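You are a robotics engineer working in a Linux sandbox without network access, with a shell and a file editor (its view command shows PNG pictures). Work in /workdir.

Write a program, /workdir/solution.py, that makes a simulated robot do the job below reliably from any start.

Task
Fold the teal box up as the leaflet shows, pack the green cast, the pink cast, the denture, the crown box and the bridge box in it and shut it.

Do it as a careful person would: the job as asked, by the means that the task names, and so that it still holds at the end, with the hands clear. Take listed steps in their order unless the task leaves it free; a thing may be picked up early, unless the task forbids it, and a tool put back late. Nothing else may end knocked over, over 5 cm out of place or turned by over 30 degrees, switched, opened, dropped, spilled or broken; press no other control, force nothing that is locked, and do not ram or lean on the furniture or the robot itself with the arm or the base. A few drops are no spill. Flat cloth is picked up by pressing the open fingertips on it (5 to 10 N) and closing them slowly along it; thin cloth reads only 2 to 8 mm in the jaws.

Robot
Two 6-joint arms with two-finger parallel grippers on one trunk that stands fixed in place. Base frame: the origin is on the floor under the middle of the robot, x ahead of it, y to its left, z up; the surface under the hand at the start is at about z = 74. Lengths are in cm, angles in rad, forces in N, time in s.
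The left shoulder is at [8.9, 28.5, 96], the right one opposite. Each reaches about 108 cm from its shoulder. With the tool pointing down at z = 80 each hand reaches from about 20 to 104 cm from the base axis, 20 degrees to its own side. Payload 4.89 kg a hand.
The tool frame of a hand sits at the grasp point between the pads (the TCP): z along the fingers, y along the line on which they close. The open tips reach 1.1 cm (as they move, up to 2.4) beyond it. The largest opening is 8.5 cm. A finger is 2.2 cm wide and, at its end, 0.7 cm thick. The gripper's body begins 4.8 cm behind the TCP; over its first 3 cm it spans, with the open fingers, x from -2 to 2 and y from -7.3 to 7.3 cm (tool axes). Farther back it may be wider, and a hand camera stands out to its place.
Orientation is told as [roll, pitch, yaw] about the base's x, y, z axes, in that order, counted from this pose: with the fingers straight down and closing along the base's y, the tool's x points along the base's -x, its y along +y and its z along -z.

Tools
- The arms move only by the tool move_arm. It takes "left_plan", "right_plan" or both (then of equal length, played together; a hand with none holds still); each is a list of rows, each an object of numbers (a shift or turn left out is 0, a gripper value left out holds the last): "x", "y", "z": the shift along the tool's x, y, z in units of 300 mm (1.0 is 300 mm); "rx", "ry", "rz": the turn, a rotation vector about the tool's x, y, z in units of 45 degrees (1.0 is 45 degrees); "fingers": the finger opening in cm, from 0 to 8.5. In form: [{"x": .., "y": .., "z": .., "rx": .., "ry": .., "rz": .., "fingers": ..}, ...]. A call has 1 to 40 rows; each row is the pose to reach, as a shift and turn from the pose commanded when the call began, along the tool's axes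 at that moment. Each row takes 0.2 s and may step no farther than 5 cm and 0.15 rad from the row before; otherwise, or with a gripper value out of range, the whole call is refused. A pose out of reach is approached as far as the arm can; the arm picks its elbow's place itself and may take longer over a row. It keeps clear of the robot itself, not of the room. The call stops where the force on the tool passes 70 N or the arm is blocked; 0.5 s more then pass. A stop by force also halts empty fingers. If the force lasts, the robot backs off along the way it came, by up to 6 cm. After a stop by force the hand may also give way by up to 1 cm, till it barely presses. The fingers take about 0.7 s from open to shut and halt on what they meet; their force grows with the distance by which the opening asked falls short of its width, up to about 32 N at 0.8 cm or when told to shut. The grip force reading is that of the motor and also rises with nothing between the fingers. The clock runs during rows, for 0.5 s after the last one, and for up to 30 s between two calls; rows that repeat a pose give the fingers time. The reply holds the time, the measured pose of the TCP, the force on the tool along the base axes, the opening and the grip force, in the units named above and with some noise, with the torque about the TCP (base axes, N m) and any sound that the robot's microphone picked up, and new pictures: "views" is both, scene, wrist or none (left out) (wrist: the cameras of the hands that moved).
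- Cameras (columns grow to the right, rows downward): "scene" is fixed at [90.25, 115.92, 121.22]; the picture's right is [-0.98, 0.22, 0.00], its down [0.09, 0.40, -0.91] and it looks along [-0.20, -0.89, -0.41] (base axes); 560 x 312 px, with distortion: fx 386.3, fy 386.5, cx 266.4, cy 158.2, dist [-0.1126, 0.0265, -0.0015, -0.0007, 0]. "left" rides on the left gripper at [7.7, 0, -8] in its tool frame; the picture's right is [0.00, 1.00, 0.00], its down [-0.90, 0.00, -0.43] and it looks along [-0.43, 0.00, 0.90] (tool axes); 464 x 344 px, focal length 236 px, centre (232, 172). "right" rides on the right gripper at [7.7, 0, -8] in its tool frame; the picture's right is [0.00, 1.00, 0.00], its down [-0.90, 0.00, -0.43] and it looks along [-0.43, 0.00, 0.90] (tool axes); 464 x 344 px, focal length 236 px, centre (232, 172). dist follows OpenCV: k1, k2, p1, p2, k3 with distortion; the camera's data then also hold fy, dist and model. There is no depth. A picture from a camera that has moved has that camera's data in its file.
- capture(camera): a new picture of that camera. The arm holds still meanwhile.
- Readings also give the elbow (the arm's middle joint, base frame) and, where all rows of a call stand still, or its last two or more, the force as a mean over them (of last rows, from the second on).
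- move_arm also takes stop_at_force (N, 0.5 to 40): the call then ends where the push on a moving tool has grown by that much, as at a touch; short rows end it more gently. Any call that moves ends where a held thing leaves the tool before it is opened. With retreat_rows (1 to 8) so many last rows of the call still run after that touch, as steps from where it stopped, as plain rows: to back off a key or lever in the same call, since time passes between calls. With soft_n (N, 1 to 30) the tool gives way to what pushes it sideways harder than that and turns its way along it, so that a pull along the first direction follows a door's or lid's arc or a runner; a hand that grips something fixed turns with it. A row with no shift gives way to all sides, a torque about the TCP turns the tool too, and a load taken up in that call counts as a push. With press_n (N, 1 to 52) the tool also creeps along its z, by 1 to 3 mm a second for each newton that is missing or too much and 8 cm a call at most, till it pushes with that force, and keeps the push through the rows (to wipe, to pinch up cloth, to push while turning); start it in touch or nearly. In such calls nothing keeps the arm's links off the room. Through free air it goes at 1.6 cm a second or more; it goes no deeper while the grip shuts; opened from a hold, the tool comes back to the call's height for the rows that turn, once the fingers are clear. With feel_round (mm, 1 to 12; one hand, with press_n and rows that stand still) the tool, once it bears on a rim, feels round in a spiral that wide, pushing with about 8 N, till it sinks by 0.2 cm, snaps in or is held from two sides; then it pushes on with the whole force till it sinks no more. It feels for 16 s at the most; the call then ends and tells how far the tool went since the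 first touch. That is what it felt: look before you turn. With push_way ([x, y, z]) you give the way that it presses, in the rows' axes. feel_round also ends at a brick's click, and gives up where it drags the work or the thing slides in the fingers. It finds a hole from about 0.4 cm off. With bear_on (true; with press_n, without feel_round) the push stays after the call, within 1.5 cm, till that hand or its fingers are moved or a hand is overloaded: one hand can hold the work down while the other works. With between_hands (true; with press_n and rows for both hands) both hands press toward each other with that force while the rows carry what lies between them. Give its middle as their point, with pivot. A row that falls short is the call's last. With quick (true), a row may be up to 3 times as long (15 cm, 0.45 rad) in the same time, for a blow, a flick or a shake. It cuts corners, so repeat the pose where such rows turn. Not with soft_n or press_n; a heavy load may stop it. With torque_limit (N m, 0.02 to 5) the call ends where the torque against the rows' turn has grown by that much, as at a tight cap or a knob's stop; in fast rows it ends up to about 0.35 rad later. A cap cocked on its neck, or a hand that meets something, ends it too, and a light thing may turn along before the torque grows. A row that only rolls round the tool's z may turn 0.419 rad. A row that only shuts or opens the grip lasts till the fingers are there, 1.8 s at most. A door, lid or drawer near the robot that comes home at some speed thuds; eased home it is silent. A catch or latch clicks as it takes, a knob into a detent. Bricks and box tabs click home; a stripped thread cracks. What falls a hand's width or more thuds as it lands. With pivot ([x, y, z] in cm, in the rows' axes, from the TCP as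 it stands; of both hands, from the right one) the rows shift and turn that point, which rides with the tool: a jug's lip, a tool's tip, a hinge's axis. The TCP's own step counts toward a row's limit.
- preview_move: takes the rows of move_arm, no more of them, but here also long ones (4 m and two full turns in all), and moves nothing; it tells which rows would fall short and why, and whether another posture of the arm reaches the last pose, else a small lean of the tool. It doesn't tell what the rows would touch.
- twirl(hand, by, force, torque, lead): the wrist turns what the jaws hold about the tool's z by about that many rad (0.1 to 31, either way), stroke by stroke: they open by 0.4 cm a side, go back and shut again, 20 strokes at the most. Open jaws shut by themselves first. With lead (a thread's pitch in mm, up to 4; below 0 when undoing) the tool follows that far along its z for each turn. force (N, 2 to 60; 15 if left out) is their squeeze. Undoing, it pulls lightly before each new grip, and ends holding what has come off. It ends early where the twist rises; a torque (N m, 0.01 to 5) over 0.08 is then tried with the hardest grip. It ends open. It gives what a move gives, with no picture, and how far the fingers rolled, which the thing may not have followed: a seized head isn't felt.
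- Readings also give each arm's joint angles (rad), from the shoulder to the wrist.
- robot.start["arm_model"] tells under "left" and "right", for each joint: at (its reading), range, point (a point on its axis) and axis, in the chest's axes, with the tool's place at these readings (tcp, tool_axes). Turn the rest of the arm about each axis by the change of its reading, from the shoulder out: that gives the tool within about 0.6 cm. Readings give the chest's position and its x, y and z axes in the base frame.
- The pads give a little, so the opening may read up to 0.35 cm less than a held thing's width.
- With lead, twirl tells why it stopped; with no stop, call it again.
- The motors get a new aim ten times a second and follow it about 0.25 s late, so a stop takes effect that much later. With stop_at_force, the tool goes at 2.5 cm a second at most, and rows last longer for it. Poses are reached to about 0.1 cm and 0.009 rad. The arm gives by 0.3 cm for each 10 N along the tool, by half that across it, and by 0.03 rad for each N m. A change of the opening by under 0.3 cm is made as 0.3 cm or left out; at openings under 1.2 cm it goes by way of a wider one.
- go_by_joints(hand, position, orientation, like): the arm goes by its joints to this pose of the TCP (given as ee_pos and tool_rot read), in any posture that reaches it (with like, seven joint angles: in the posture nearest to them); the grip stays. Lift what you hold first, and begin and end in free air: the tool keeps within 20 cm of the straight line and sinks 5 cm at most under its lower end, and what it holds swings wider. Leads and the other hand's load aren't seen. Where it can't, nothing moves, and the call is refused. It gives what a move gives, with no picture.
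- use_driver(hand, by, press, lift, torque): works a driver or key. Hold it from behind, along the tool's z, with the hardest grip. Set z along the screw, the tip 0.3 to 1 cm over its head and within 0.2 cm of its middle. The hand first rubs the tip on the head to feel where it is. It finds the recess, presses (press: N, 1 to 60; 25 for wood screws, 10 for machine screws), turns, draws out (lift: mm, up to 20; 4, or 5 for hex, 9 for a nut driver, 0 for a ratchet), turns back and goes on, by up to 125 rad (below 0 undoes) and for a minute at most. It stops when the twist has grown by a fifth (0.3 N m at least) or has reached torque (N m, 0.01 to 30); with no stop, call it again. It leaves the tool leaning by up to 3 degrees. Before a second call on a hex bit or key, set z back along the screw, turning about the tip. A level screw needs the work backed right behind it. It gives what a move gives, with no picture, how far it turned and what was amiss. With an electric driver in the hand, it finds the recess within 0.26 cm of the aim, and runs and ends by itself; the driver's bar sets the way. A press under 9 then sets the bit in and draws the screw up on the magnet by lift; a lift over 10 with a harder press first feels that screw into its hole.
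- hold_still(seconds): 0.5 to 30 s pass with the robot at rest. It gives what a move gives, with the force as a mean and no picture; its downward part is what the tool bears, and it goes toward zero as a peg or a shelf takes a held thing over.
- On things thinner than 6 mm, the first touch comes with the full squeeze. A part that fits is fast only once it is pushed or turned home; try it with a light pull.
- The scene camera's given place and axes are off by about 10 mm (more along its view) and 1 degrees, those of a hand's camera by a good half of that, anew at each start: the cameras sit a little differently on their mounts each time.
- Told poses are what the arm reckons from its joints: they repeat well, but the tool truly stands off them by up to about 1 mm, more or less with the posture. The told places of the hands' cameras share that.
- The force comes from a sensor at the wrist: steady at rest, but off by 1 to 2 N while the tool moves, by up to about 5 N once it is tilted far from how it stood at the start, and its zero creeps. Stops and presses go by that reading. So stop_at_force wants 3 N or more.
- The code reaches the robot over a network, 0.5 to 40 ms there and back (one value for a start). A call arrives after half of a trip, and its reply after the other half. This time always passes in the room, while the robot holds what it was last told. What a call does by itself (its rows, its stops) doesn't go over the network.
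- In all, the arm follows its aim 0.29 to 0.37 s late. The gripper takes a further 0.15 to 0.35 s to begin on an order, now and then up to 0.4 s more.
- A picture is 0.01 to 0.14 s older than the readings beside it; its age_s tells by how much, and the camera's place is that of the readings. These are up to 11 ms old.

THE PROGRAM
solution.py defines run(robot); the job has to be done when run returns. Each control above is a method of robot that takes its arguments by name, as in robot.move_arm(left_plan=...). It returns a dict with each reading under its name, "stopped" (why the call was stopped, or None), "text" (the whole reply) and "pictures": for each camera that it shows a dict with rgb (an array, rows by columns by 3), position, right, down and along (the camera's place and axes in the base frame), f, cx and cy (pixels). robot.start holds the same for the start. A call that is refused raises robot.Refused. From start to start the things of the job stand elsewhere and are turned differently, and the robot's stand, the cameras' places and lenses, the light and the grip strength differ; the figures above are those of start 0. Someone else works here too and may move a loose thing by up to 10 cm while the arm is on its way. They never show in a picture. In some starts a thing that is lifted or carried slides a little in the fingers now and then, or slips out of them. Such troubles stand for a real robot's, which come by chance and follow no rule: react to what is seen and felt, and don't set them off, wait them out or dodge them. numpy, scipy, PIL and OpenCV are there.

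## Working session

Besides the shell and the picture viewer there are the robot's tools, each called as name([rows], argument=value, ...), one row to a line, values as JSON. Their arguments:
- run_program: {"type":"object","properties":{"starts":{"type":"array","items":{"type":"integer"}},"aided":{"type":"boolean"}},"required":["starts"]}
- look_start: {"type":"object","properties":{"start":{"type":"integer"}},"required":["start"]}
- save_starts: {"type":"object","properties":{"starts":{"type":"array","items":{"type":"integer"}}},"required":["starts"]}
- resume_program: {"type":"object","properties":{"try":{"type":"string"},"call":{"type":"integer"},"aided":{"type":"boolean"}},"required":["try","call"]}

Start 0 reads:
time_s: 0.0
left_ee_pos: [50.4, 37.78, 100.43]
left_tool_rot: [0.0, 0.0, 0.0]
left_force: [0.0, 0.0, 0.0]
left_moment: [0.0, 0.0, 0.0]
left_finger_gap: 8.53
left_grasp_force: 0.1
left_joint angles: [-0.209, -0.099, 0.0, 2.026, 1.927, 1.571, -0.209]
left_elbow: [2.0, 40.42, 138.3]
right_ee_pos: [55.27, -9.28, 102.72]
right_tool_rot: [0.002, 0.0, 0.0]
right_force: [0.0, 0.0, 0.0]
right_moment: [0.0, 0.0, 0.0]
right_finger_gap: 8.53
right_grasp_force: 0.2
right_joint angles: [0.358, 0.234, 0.0, 1.607, 1.84, 1.571, 0.358]
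right_elbow: [15.0, -37.91, 137.3]
chest position: [0.01, 0.0, 95.99]
chest axes: [[1.0, 0.0, 0.0], [0.0, 1.0, 0.0], [0.0, 0.0, 1.0]]
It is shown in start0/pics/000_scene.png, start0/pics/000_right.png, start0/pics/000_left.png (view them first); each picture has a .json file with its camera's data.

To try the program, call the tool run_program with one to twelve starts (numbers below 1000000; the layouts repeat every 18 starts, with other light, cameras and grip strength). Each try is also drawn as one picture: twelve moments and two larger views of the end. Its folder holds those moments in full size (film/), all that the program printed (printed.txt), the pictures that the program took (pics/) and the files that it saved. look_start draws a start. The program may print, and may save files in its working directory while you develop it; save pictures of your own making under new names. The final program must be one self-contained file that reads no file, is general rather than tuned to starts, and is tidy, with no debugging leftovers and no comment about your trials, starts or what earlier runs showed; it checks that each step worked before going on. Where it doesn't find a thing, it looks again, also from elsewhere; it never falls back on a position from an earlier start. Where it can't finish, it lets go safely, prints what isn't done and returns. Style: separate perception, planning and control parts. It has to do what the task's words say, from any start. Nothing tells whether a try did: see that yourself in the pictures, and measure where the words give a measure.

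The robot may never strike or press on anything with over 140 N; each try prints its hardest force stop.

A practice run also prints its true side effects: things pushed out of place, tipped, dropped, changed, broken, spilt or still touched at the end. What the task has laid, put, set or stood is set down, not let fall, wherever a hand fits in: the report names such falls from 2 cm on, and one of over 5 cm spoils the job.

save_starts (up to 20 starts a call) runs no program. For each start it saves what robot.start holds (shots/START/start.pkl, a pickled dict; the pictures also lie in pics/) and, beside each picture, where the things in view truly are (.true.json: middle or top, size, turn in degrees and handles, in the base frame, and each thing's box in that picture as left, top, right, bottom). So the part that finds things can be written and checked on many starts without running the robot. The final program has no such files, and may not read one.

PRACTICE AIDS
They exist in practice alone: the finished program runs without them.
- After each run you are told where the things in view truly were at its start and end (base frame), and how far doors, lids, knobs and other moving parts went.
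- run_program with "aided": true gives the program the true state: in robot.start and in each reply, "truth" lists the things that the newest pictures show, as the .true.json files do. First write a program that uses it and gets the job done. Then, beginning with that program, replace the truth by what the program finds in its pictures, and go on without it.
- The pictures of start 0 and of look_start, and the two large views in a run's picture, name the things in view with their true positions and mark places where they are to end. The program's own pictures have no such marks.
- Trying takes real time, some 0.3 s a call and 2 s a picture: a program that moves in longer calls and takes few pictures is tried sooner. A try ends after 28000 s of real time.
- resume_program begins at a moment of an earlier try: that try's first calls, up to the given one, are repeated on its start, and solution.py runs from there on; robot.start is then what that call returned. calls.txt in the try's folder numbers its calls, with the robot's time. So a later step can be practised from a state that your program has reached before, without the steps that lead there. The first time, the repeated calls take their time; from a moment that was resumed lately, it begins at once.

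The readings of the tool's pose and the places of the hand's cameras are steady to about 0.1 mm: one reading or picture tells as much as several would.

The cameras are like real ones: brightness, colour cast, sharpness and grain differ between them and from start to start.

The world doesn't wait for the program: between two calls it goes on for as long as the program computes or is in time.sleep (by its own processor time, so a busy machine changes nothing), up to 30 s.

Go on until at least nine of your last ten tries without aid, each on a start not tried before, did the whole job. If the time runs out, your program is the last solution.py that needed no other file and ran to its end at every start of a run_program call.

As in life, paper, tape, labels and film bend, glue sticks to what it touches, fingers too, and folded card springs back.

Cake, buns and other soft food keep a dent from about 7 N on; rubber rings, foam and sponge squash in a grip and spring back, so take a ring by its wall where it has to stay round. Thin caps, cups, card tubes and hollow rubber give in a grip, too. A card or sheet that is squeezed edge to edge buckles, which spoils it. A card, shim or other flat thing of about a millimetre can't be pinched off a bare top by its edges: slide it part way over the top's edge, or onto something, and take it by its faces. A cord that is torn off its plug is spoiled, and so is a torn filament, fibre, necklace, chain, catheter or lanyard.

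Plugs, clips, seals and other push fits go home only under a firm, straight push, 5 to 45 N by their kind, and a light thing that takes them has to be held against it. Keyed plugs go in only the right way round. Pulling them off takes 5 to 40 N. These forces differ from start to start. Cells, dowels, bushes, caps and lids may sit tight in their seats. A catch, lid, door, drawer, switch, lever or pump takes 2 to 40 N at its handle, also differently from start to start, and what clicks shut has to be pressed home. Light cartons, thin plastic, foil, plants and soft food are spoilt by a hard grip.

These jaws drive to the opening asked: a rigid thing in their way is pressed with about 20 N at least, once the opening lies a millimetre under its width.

```bash
cd /workdir; ls -laR . | head -50; cat start0/pics/*.json; nproc; free -g; python3 -c "import cv2, numpy, scipy; print(cv2.__version__, numpy.__version__, scipy.__version__)"
```

```text
.:
total 16
drwxr-xr-x  4 agent agent 4096 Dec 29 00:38 .
drwxr-xr-x 22 root  root  4096 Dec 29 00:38 ..
drwxr-xr-x  2 agent agent 4096 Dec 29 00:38 pics
drwxr-xr-x  3 agent agent 4096 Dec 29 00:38 start0

./pics:
total 8
drwxr-xr-x 2 agent agent 4096 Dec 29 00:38 .
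drwxr-xr-x 4 agent agent 4096 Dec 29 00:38 ..

./start0:
total 12
drwxr-xr-x 3 agent agent 4096 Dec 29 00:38 .
drwxr-xr-x 4 agent agent 4096 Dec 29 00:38 ..
drwxr-xr-x 2 agent agent 4096 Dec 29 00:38 pics

./start0/pics:
total 768
drwxr-xr-x 2 agent agent   4096 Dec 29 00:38 .
drwxr-xr-x 3 agent agent   4096 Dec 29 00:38 ..
-rw-r--r-- 1 agent agent    194 Jan  1  1970 000_left.json
-rw-r--r-- 1 agent agent 262660 Jan  1  1970 000_left.png
-rw-r--r-- 1 agent agent    194 Jan  1  1970 000_right.json
-rw-r--r-- 1 agent agent 224621 Jan  1  1970 000_right.png
-rw-r--r-- 1 agent agent    277 Jan  1  1970 000_scene.json
-rw-r--r-- 1 agent agent 272937 Jan  1  1970 000_scene.png
{"position": [42.62, 37.79, 108.43], "right": [-0.0014, 1.0, -0.0004], "down": [0.9023, 0.0014, 0.4309], "along": [0.4309, 0.0002, -0.9023], "f": 236.1, "cx": 232.0, "cy": 172.0, "age_s": 0.095}{"position": [47.64, -9.28, 110.79], "right": [-0.0004, 1.0, 0.0013], "down": [0.9028, -0.0002, 0.4303], "along": [0.4303, 0.0013, -0.9028], "f": 236.1, "cx": 232.0, "cy": 172.0, "age_s": 0.093}{"position": [90.25, 115.92, 121.22], "right": [-0.9757, 0.2193, 0.0], "down": [0.0895, 0.3982, -0.9129], "along": [-0.2002, -0.8907, -0.4082], "f": 386.3, "cx": 266.4, "cy": 158.2, "fy": 386.5, "dist": [-0.1126, 0.0265, -0.0015, -0.0007, 0], "model": "radial", "age_s": 0.116}2
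               total        used        free      shared  buff/cache   available
Mem:               3           0           3           0           0           3
Swap:              0           0           0
4.12.0 2.3.5 1.16.1
```

View /workdir/start0/pics/000_scene.png

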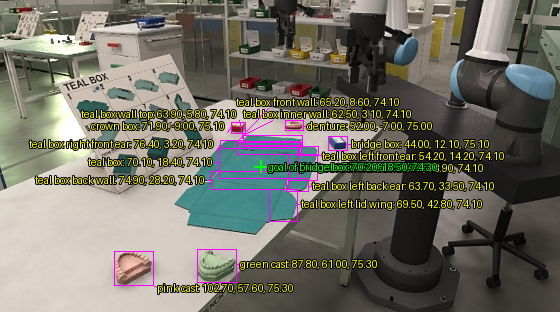

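View /workdir/start0/pics/000_right.png

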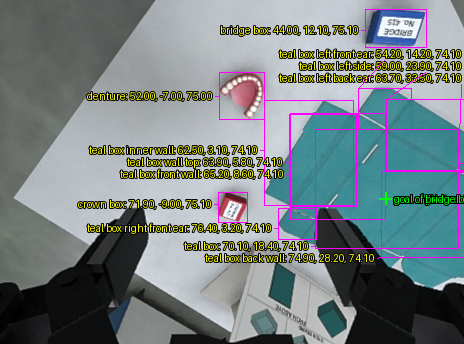

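View /workdir/start0/pics/000_left.png

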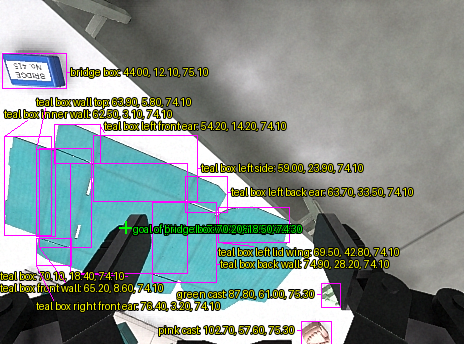

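save_starts(starts=[0,1,2,3,4,5,6,7,8,9,10,11,12,13,14,15,16,17])

```text
shots/0: start.pkl, pics/000_scene.true.json, pics/000_right.true.json, pics/000_left.true.json
shots/1: start.pkl, pics/000_scene.true.json, pics/000_right.true.json, pics/000_left.true.json
shots/2: start.pkl, pics/000_scene.true.json, pics/000_right.true.json, pics/000_left.true.json
shots/3: start.pkl, pics/000_scene.true.json, pics/000_right.true.json, pics/000_left.true.json
shots/4: start.pkl, pics/000_scene.true.json, pics/000_right.true.json, pics/000_left.true.json
shots/5: start.pkl, pics/000_scene.true.json, pics/000_right.true.json, pics/000_left.true.json
shots/6: start.pkl, pics/000_scene.true.json, pics/000_right.true.json, pics/000_left.true.json
shots/7: start.pkl, pics/000_scene.true.json, pics/000_right.true.json, pics/000_left.true.json
shots/8: start.pkl, pics/000_scene.true.json, pics/000_right.true.json, pics/000_left.true.json
shots/9: start.pkl, pics/000_scene.true.json, pics/000_right.true.json, pics/000_left.true.json
shots/10: start.pkl, pics/000_scene.true.json, pics/000_right.true.json, pics/000_left.true.json
shots/11: start.pkl, pics/000_scene.true.json, pics/000_right.true.json, pics/000_left.true.json
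shots/12: start.pkl, pics/000_scene.true.json, pics/000_right.true.json, pics/000_left.true.json
shots/13: start.pkl, pics/000_scene.true.json, pics/000_right.true.json, pics/000_left.true.json
shots/14: start.pkl, pics/000_scene.true.json, pics/000_right.true.json, pics/000_left.true.json
shots/15: start.pkl, pics/000_scene.true.json, pics/000_right.true.json, pics/000_left.true.json
shots/16: start.pkl, pics/000_scene.true.json, pics/000_right.true.json, pics/000_left.true.json
shots/17: start.pkl, pics/000_scene.true.json, pics/000_right.true.json, pics/000_left.true.json
```

```bash
cd /workdir; ls -R shots/0; for c in scene right left; do echo $c; cat shots/0/pics/000_$c.true.json; echo; done; python3 -c "
import pickle
d=pickle.load(open('shots/0/start.pkl','rb'))
for k,v in d.items():
    if k=='pictures':
        for c,p in v.items():
            print(c,{a:(b.shape if a=='rgb' else b) for a,b in p.items()})
    else: print(k,repr(v))
"
```

```text
shots/0:
pics
start.pkl

shots/0/pics:
000_left.json
000_left.png
000_left.true.json
000_right.json
000_right.png
000_right.true.json
000_scene.json
000_scene.png
000_scene.true.json
scene
{"time_s": 0.0, "things": [{"name": "teal box", "centre": [70.1, 18.4, 74.1], "size": [19.3, 16.3, 0.3], "yaw": -26.0, "tilt": 0, "foot_top_z": [74.0, 74.3], "box": [219, 148, 298, 178]}, {"name": "green cast", "centre": [87.8, 61.0, 75.3], "size": [6.6, 5.8, 2.6], "yaw": 139.0, "tilt": 0, "foot_top_z": [74.0, 76.6], "box": [197, 249, 236, 282]}, {"name": "teal box inside", "top": [70.2, 18.5, 74.3], "size": [16.6, 12.6], "yaw": -26.0}, {"name": "pink cast", "centre": [102.7, 57.6, 75.3], "size": [6.6, 5.8, 2.6], "yaw": 34.0, "tilt": 0, "foot_top_z": [74.0, 76.6], "box": [114, 251, 153, 285]}, {"name": "denture", "centre": [52.0, -7.0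, 75.0], "size": [6.3, 5.5, 2.0], "yaw": -132.0, "tilt": 0, "foot_top_z": [74.0, 76.0], "box": [285, 120, 303, 130]}, {"name": "crown box", "centre": [71.9, -9.0, 75.1], "size": [4.2, 4.2, 2.2], "yaw": -21.0, "tilt": 0, "foot_top_z": [74.0, 76.2], "box": [231, 122, 245, 133]}, {"name": "bridge box", "centre": [44.0, 12.1, 75.1], "size": [5.8, 3.8, 2.2], "yaw": -93.0, "tilt": 0, "foot_top_z": [74.0, 76.2], "box": [328, 136, 347, 150]}, {"name": "teal box left back ear", "centre": [63.7, 33.5, 74.1], "handles": [[65.7, 35.1, 74.1]], "moves": "turns", "axis": [0.9, -0.44, 0.0], "pivot": [62.4, 30.9, 74.1], "now": 0.0, "shut_open": [90.0, 0.0], "box": [286, 178, 308, 191]}, {"name": "teal box left side", "centre": [59.0, 23.9, 74.1], "moves": "turns", "axis": [0.44, 0.9, 0.0], "pivot": [61.4, 22.7, 74.1], "now": 0.0, "shut_open": [90.0, 0.0], "box": [288, 154, 317, 180]}, {"name": "teal box inner wall", "centre": [62.5, 3.1, 74.1], "handles": [[61.7, 1.4, 74.1]], "moves": "turns", "axis": [-0.9, 0.44, 0.0], "pivot": [63.7, 5.5, 74.1], "now": -0.0, "shut_open": [90.0, 0.0], "box": [243, 135, 302, 145]}, {"name": "teal box left lid wing", "centre": [69.5, 42.8, 74.1], "handles": [[68.5, 44.8, 74.1]], "moves": "turns", "axis": [0.44, 0.9, 0.0], "pivot": [71.3, 41.6, 74.1], "now": 0.0, "shut_open": [90.0, 0.0], "box": [269, 189, 297, 221]}, {"name": "teal box wall top", "centre": [63.9, 5.8, 74.1], "moves": "turns", "axis": [-0.9, 0.44, 0.0], "pivot": [64.0, 6.1, 74.1], "now": -0.0, "shut_open": [90.0, 0.0], "box": [243, 141, 300, 146]}, {"name": "teal box front wall", "centre": [65.2, 8.6, 74.1], "moves": "turns", "axis": [-0.9, 0.44, 0.0], "pivot": [66.5, 11.1, 74.1], "now": -0.0, "shut_open": [90.0, 0.0], "box": [236, 142, 301, 154]}, {"name": "teal box left front ear", "centre":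 [54.2, 14.2, 74.1], "handles": [[54.2, 11.7, 74.1]], "moves": "turns", "axis": [-0.9, 0.44, 0.0], "pivot": [55.4, 16.9, 74.1], "now": -0.0, "shut_open": [90.0, 0.0], "box": [299, 146, 318, 155]}, {"name": "teal box back wall", "centre": [74.9, 28.2, 74.1], "moves": "turns", "axis": [0.9, -0.44, 0.0], "pivot": [73.7, 25.7, 74.1], "now": -0.0, "shut_open": [90.0, 0.0], "box": [211, 171, 288, 189]}, {"name": "teal box right front ear", "centre": [76.4, 3.2, 74.1], "handles": [[75.0, 1.4, 74.1]], "moves": "turns", "axis": [-0.9, 0.44, 0.0], "pivot": [77.8, 5.9, 74.1], "now": -0.0, "shut_open": [90.0, 0.0], "box": [220, 140, 241, 148]}]}
right
{"time_s": 0.0, "things": [{"name": "teal box", "centre": [70.1, 18.4, 74.1], "size": [19.3, 16.3, 0.3], "yaw": -26.0, "tilt": 0, "foot_top_z": [74.0, 74.3], "box": [315, 129, 458, 248]}, {"name": "green cast", "centre": [87.8, 61.0, 75.3], "size": [6.6, 5.8, 2.6], "yaw": 139.0, "tilt": 0, "foot_top_z": [74.0, 76.6]}, {"name": "teal box inside", "top": [70.2, 18.5, 74.3], "size": [16.6, 12.6], "yaw": -26.0}, {"name": "pink cast", "centre": [102.7, 57.6, 75.3], "size": [6.6, 5.8, 2.6], "yaw": 34.0, "tilt": 0, "foot_top_z": [74.0, 76.6]}, {"name": "denture", "centre": [52.0, -7.0, 75.0], "size": [6.3, 5.5, 2.0], "yaw": -132.0, "tilt": 0, "foot_top_z": [74.0, 76.0], "box": [219, 72, 264, 119]}, {"name": "crown box", "centre": [71.9, -9.0, 75.1], "size": [4.2, 4.2, 2.2], "yaw": -21.0, "tilt": 0, "foot_top_z": [74.0, 76.2], "box": [218, 192, 247, 222]}, {"name": "bridge box", "centre": [44.0, 12.1, 75.1], "size": [5.8, 3.8, 2.2], "yaw": -93.0, "tilt": 0, "foot_top_z": [74.0, 76.2], "box": [365, 9, 426, 47]}, {"name": "teal box left back ear", "centre": [63.7, 33.5, 74.1], "handles": [[65.7, 35.1, 74.1]], "moves": "turns", "axis": [0.9, -0.44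, 0.0], "pivot": [62.4, 30.9, 74.1], "now": 0.0, "shut_open": [90.0, 0.0], "box": [458, 163, 464, 172]}, {"name": "teal box left side", "centre": [59.0, 23.9, 74.1], "moves": "turns", "axis": [0.44, 0.9, 0.0], "pivot": [61.4, 22.7, 74.1], "now": 0.0, "shut_open": [90.0, 0.0], "box": [386, 99, 464, 170]}, {"name": "teal box inner wall", "centre": [62.5, 3.1, 74.1], "handles": [[61.7, 1.4, 74.1]], "moves": "turns", "axis": [-0.9, 0.44, 0.0], "pivot": [63.7, 5.5, 74.1], "now": -0.0, "shut_open": [90.0, 0.0], "box": [264, 100, 353, 205]}, {"name": "teal box left lid wing", "centre": [69.5, 42.8, 74.1], "handles": [[68.5, 44.8, 74.1]], "moves": "turns", "axis": [0.44, 0.9, 0.0], "pivot": [71.3, 41.6, 74.1], "now": 0.0, "shut_open": [90.0, 0.0]}, {"name": "teal box wall top", "centre": [63.9, 5.8, 74.1], "moves": "turns", "axis": [-0.9, 0.44, 0.0], "pivot": [64.0, 6.1, 74.1], "now": -0.0, "shut_open": [90.0, 0.0], "box": [289, 114, 356, 206]}, {"name": "teal box front wall", "centre": [65.2, 8.6, 74.1], "moves": "turns", "axis": [-0.9, 0.44, 0.0], "pivot": [66.5, 11.1, 74.1], "now": -0.0, "shut_open": [90.0, 0.0], "box": [290, 113, 385, 219]}, {"name": "teal box left front ear", "centre": [54.2, 14.2, 74.1], "handles": [[54.2, 11.7, 74.1]], "moves": "turns", "axis": [-0.9, 0.44, 0.0], "pivot": [55.4, 16.9, 74.1], "now": -0.0, "shut_open": [90.0, 0.0], "box": [358, 88, 411, 129]}, {"name": "teal box back wall", "centre": [74.9, 28.2, 74.1], "moves": "turns", "axis": [0.9, -0.44, 0.0], "pivot": [73.7, 25.7, 74.1], "now": -0.0, "shut_open": [90.0, 0.0], "box": [381, 171, 464, 257]}, {"name": "teal box right front ear", "centre": [76.4, 3.2, 74.1], "handles": [[75.0, 1.4, 74.1]], "moves": "turns", "axis": [-0.9, 0.44, 0.0], "pivot": [77.8, 5.9, 74.1], "now": -0.0, "shut_open": [90.0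, 0.0], "box": [278, 208, 316, 239]}]}
left
{"time_s": 0.0, "things": [{"name": "teal box", "centre": [70.1, 18.4, 74.1], "size": [19.3, 16.3, 0.3], "yaw": -26.0, "tilt": 0, "foot_top_z": [74.0, 74.3], "box": [70, 163, 187, 273]}, {"name": "green cast", "centre": [87.8, 61.0, 75.3], "size": [6.6, 5.8, 2.6], "yaw": 139.0, "tilt": 0, "foot_top_z": [74.0, 76.6], "box": [321, 283, 340, 307]}, {"name": "teal box inside", "top": [70.2, 18.5, 74.3], "size": [16.6, 12.6], "yaw": -26.0}, {"name": "pink cast", "centre": [102.7, 57.6, 75.3], "size": [6.6, 5.8, 2.6], "yaw": 34.0, "tilt": 0, "foot_top_z": [74.0, 76.6], "box": [301, 321, 331, 344]}, {"name": "denture", "centre": [52.0, -7.0, 75.0], "size": [6.3, 5.5, 2.0], "yaw": -132.0, "tilt": 0, "foot_top_z": [74.0, 76.0]}, {"name": "crown box", "centre": [71.9, -9.0, 75.1], "size": [4.2, 4.2, 2.2], "yaw": -21.0, "tilt": 0, "foot_top_z": [74.0, 76.2]}, {"name": "bridge box", "centre": [44.0, 12.1, 75.1], "size": [5.8, 3.8, 2.2], "yaw": -93.0, "tilt": 0, "foot_top_z": [74.0, 76.2], "box": [2, 53, 66, 88]}, {"name": "teal box left back ear", "centre": [63.7, 33.5, 74.1], "handles": [[65.7, 35.1, 74.1]], "moves": "turns", "axis": [0.9, -0.44, 0.0], "pivot": [62.4, 30.9, 74.1], "now": 0.0, "shut_open": [90.0, 0.0], "box": [185, 176, 227, 212]}, {"name": "teal box left side", "centre": [59.0, 23.9, 74.1], "moves": "turns", "axis": [0.44, 0.9, 0.0], "pivot": [61.4, 22.7, 74.1], "now": 0.0, "shut_open": [90.0, 0.0], "box": [93, 135, 197, 201]}, {"name": "teal box inner wall", "centre": [62.5, 3.1, 74.1], "handles": [[61.7, 1.4, 74.1]], "moves": "turns", "axis": [-0.9, 0.44, 0.0], "pivot": [63.7, 5.5, 74.1], "now": -0.0, "shut_open": [90.0, 0.0], "box": [4, 136, 51, 235]}, {"name": "teal box left lid wing", "centre": [69.5, 42.8, 74.1], "handles":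 [[68.5, 44.8, 74.1]], "moves": "turns", "axis": [0.44, 0.9, 0.0], "pivot": [71.3, 41.6, 74.1], "now": 0.0, "shut_open": [90.0, 0.0], "box": [218, 207, 289, 242]}, {"name": "teal box wall top", "centre": [63.9, 5.8, 74.1], "moves": "turns", "axis": [-0.9, 0.44, 0.0], "pivot": [64.0, 6.1, 74.1], "now": -0.0, "shut_open": [90.0, 0.0], "box": [36, 149, 55, 236]}, {"name": "teal box front wall", "centre": [65.2, 8.6, 74.1], "moves": "turns", "axis": [-0.9, 0.44, 0.0], "pivot": [66.5, 11.1, 74.1], "now": -0.0, "shut_open": [90.0, 0.0], "box": [39, 148, 91, 247]}, {"name": "teal box left front ear", "centre": [54.2, 14.2, 74.1], "handles": [[54.2, 11.7, 74.1]], "moves": "turns", "axis": [-0.9, 0.44, 0.0], "pivot": [55.4, 16.9, 74.1], "now": -0.0, "shut_open": [90.0, 0.0], "box": [54, 124, 100, 163]}, {"name": "teal box back wall", "centre": [74.9, 28.2, 74.1], "moves": "turns", "axis": [0.9, -0.44, 0.0], "pivot": [73.7, 25.7, 74.1], "now": -0.0, "shut_open": [90.0, 0.0], "box": [152, 202, 216, 282]}, {"name": "teal box right front ear", "centre": [76.4, 3.2, 74.1], "handles": [[75.0, 1.4, 74.1]], "moves": "turns", "axis": [-0.9, 0.44, 0.0], "pivot": [77.8, 5.9, 74.1], "now": -0.0, "shut_open": [90.0, 0.0], "box": [36, 238, 71, 265]}]}
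stopped None
text 'time_s: 0.0\nleft_ee_pos: [50.4, 37.78, 100.43]\nleft_tool_rot: [0.0, 0.0, 0.0]\nleft_force: [0.0, 0.0, 0.0]\nleft_moment: [0.0, 0.0, 0.0]\nleft_finger_gap: 8.53\nleft_grasp_force: 0.1\nleft_joint angles: [-0.209, -0.099, 0.0, 2.026, 1.927, 1.571, -0.209]\nleft_elbow: [2.0, 40.42, 138.3]\nright_ee_pos: [55.27, -9.28, 102.72]\nright_tool_rot: [0.002, 0.0, 0.0]\nright_force: [0.0, 0.0, 0.0]\nright_moment: [0.0, 0.0, 0.0]\nright_finger_gap: 8.53\nright_grasp_force: 0.2\nright_joint angles: [0.358, 0.234, 0.0, 1.607, 1.84, 1.571, 0.358]\nright_elbow: [15.0, -37.91, 137.3]\nchest position: [0.01, 0.0, 95.99]\nchest axes: [[1.0, 0.0, 0.0], [0.0, 1.0, 0.0], [0.0, 0.0, 1.0]]'
time_s 0.0
left_ee_pos [50.4, 37.78, 100.43]
left_tool_rot [0.0, 0.0, 0.0]
left_force [0.0, 0.0, 0.0]
left_moment [0.0, 0.0, 0.0]
left_finger_gap 8.53
left_grasp_force 0.1
left_joint angles [-0.209, -0.099, 0.0, 2.026, 1.927, 1.571, -0.209]
left_elbow [2.0, 40.42, 138.3]
right_ee_pos [55.27, -9.28, 102.72]
right_tool_rot [0.002, 0.0, 0.0]
right_force [0.0, 0.0, 0.0]
right_moment [0.0, 0.0, 0.0]
right_finger_gap 8.53
right_grasp_force 0.2
right_joint angles [0.358, 0.234, 0.0, 1.607, 1.84, 1.571, 0.358]
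right_elbow [15.0, -37.91, 137.3]
chest position [0.01, 0.0, 95.99]
chest axes [[1.0, 0.0, 0.0], [0.0, 1.0, 0.0], [0.0, 0.0, 1.0]]
scene {'position': array([ 90.25, 115.92, 121.22]), 'right': array([-0.9757,  0.2193,  0.    ]), 'down': array([ 0.0895,  0.3982, -0.9129]), 'along': array([-0.2002, -0.8907, -0.4082]), 'f': 386.3, 'cx': 266.4, 'cy': 158.2, 'fy': 386.5, 'dist': array([-0.1126,  0.0265, -0.0015, -0.0007,  0.    ]), 'model': 'radial', 'age_s': 0.116, 'rgb': (312, 560, 3)}
right {'position': array([ 47.64,  -9.28, 110.79]), 'right': array([-4.0e-04,  1.0e+00,  1.3e-03]), 'down': array([ 9.028e-01, -2.000e-04,  4.303e-01]), 'along': array([ 0.4303,  0.0013, -0.9028]), 'f': 236.1, 'cx': 232.0, 'cy': 172.0, 'age_s': 0.093, 'rgb': (344, 464, 3)}
left {'position': array([ 42.62,  37.79, 108.43]), 'right': array([-1.4e-03,  1.0e+00, -4.0e-04]), 'down': array([0.9023, 0.0014, 0.4309]), 'along': array([ 4.309e-01,  2.000e-04, -9.023e-01]), 'f': 236.1, 'cx': 232.0, 'cy': 172.0, 'age_s': 0.095, 'rgb': (344, 464, 3)}
arm_model {'left': {'at': [-0.21031, -0.09931, 0.0, 2.02633, 1.92754, 1.57027, -0.20996], 'range': [[-2.96706, 2.96706], [-1.65806, 1.95477], [0.0, 0.0], [0.03491, 2.86234], [-1.15192, 4.76475], [-2.96706, 2.96706], [-3.05433, 3.05433]], 'point': [[6.0, 42.0, 0.0], [8.88, 28.5, 0.0], [8.88, 28.5, 0.0], [2.03, 40.44, 42.29], [37.95, 48.1, 28.62], [40.61, 35.68, 28.62], [50.39, 37.77, 18.62]], 'axis': [[0.0, 0.0, -1.0], [-0.2087, 0.978, 0.0], [0.0, 0.0, 0.0], [-0.2087, 0.978, 0.0], [0.2087, -0.978, 0.0], [0.978, 0.2087, 0.0004], [-0.0006, 0.0005, 1.0]], 'slides': [False, False, False, False, False, False, False], 'tcp': [50.4, 37.76, 4.42], 'tool_axes': [[-1.0, -0.0004, -0.0006], [-0.0004, 1.0, -0.0005], [0.0006, -0.0005, -1.0]]}, 'right': {'at': [0.35709, 0.23335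, 0.0, 1.60658, 1.8401, 1.56992, 0.35762], 'range': [[-2.96706, 2.96706], [-1.65806, 1.95477], [0.0, 0.0], [0.03491, 2.86234], [-1.15192, 4.76475], [-2.96706, 2.96706], [-3.05433, 3.05433]], 'point': [[6.0, -42.0, 0.0], [1.18, -29.07, 0.0], [1.18, -29.07, 0.0], [14.96, -37.91, 41.35], [50.37, -24.7, 30.93], [45.93, -12.8, 30.93], [55.3, -9.3, 20.93]], 'axis': [[0.0, 0.0, 1.0], [-0.3495, 0.9369, 0.0], [0.0, 0.0, 0.0], [-0.3495, 0.9369, 0.0], [0.3495, -0.9369, 0.0], [-0.9369, -0.3495, -0.0002], [-0.0002, 0.0009, -1.0]], 'slides': [False, False, False, False, False, False, False], 'tcp': [55.29, -9.29, 6.72], 'tool_axes': [[-1.0, 0.0005, 0.0002], [0.0006, 1.0, 0.0009], [-0.0002, 0.0009, -1.0]]}}
```

```bash
cd /workdir; mkdir -p v; cat > mont.py <<'E'
import pickle, numpy as np, cv2
ims=[]
for s in range(18):
    d=pickle.load(open(f'shots/{s}/start.pkl','rb'))
    im=d['pictures']['scene']['rgb'].copy()
    im=cv2.resize(im,(560,312))
    cv2.putText(im,str(s),(5,25),0,0.9,(255,255,0),2)
    ims.append(im)
    print(s,d['left_ee_pos'],d['right_ee_pos'],d['left_tool_rot'],d['right_tool_rot'],d['pictures']['scene']['position'],d['pictures']['scene']['rgb'].shape,d['pictures']['left']['f'],d['chest position'])
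for k in range(2):
    M=np.vstack([np.hstack(ims[k*9+i*3:k*9+i*3+3]) for i in range(3)])
    cv2.imwrite(f'v/m{k}.png',M[:,:,::-1])
d=pickle.load(open(f'shots/0/start.pkl','rb'))
cv2.imwrite('v/s0.png',cv2.resize(d['pictures']['scene']['rgb'][:,:,::-1],None,fx=3,fy=3,interpolation=cv2.INTER_CUBIC))
E
python3 mont.py
```

```text
0 [50.4, 37.78, 100.43] [55.27, -9.28, 102.72] [0.0, 0.0, 0.0] [0.002, 0.0, 0.0] [ 90.25 115.92 121.22] (312, 560, 3) 236.1 [0.01, 0.0, 95.99]
1 [50.78, 44.05, 103.65] [55.85, -4.65, 106.0] [0.0, 0.0, 0.0] [0.0, 0.002, 0.0] [121.06 146.97 130.91] (312, 560, 3) 236.1 [-0.0, 0.02, 96.01]
2 [51.32, 49.41, 106.66] [55.4, -8.6, 103.82] [-0.002, 0.002, 0.0] [0.002, 0.0, 0.0] [ 61.29 161.07 117.64] (312, 560, 3) 236.1 [-0.01, 0.01, 95.99]
3 [56.73, 48.74, 102.85] [55.73, -5.43, 107.73] [0.0, 0.0, 0.0] [0.002, 0.002, 0.002] [ 99.53 155.82 116.42] (312, 560, 3) 236.1 [0.0, 0.0, 96.01]
4 [51.81, 48.44, 98.08] [61.56, -6.74, 101.16] [0.0, 0.0, 0.0] [0.0, -0.002, 0.0] [110.06 108.59 112.18] (312, 560, 3) 236.1 [-0.0, -0.01, 96.0]
5 [49.99, 45.39, 104.97] [55.1, -10.19, 99.55] [0.0, 0.0, 0.0] [0.0, 0.0, 0.001] [ 88.93 108.49 126.44] (312, 560, 3) 236.1 [0.01, -0.01, 96.0]
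6 [57.46, 45.13, 106.49] [55.31, -8.9, 101.51] [0.0, -0.002, 0.0] [0.0, 0.0, 0.0] [-10.66   8.14 120.3 ] (312, 560, 3) 236.1 [-0.0, -0.0, 95.99]
7 [54.86, 56.39, 105.13] [55.29, -9.23, 103.06] [0.0, 0.0, 0.0] [0.0, 0.0, 0.0] [101.27 109.5  118.17] (312, 560, 3) 236.1 [0.0, 0.0, 96.0]
8 [58.38, 48.42, 105.38] [55.78, -5.51, 105.11] [0.0, 0.0, 0.0] [0.002, 0.002, 0.0] [ 88.28 113.51 113.79] (312, 560, 3) 236.1 [-0.02, 0.01, 96.01]
9 [57.27, 48.6, 100.37] [55.71, -6.29, 101.38] [0.0, 0.0, 0.0] [0.002, 0.0, 0.002] [118.12 102.53 126.09] (312, 560, 3) 236.1 [-0.01, 0.0, 96.01]
10 [54.77, 43.59, 108.08] [56.01, -0.06, 97.78] [0.0, -0.002, 0.0] [0.002, 0.0, -0.002] [  3.49  -4.49 124.47] (312, 560, 3) 236.1 [-0.01, 0.01, 95.99]
11 [49.93, 36.31, 103.81] [55.29, -9.0, 105.88] [0.0, 0.002, 0.0] [0.0, 0.0, 0.001] [ 92.05 143.95 133.49] (312, 560, 3) 236.1 [-0.02, -0.0, 96.0]
12 [49.78, 47.56, 98.91] [58.63, -9.51, 106.87] [0.0, 0.0, 0.0] [0.0, 0.0, 0.0] [ 76.34 123.81 121.97] (312, 560, 3) 236.1 [-0.01, -0.01, 95.99]
13 [57.29, 52.26, 106.48] [55.45, -8.07, 98.12] [0.0, 0.0, 0.0] [0.0, 0.002, 0.0] [102.85 119.72 118.44] (312, 560, 3) 236.1 [-0.02, -0.0, 96.01]
14 [64.48, 47.22, 101.82] [55.48, -8.02, 99.87] [0.0, 0.0, 0.0] [0.002, 0.0, 0.0] [125.63 104.74 121.37] (312, 560, 3) 236.1 [-0.0, 0.0, 96.01]
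15 [54.29, 48.68, 99.69] [55.11, -10.4, 102.66] [0.0, 0.0, 0.0] [0.0, 0.0, 0.0] [ 78.33 115.26 126.4 ] (312, 560, 3) 236.1 [0.01, 0.01, 95.99]
16 [52.66, 41.28, 104.56] [55.56, -7.44, 106.27] [0.002, -0.002, -0.002] [0.001, 0.0, 0.0] [-13.5  -11.36 109.16] (312, 560, 3) 236.1 [-0.0, 0.0, 96.01]
17 [54.77, 39.31, 105.09] [61.05, -13.5, 103.01] [0.0, 0.0, -0.002] [-0.002, 0.0, 0.0] [ 94.81 145.37 142.14] (312, 560, 3) 236.1 [0.02, -0.0, 96.0]
```

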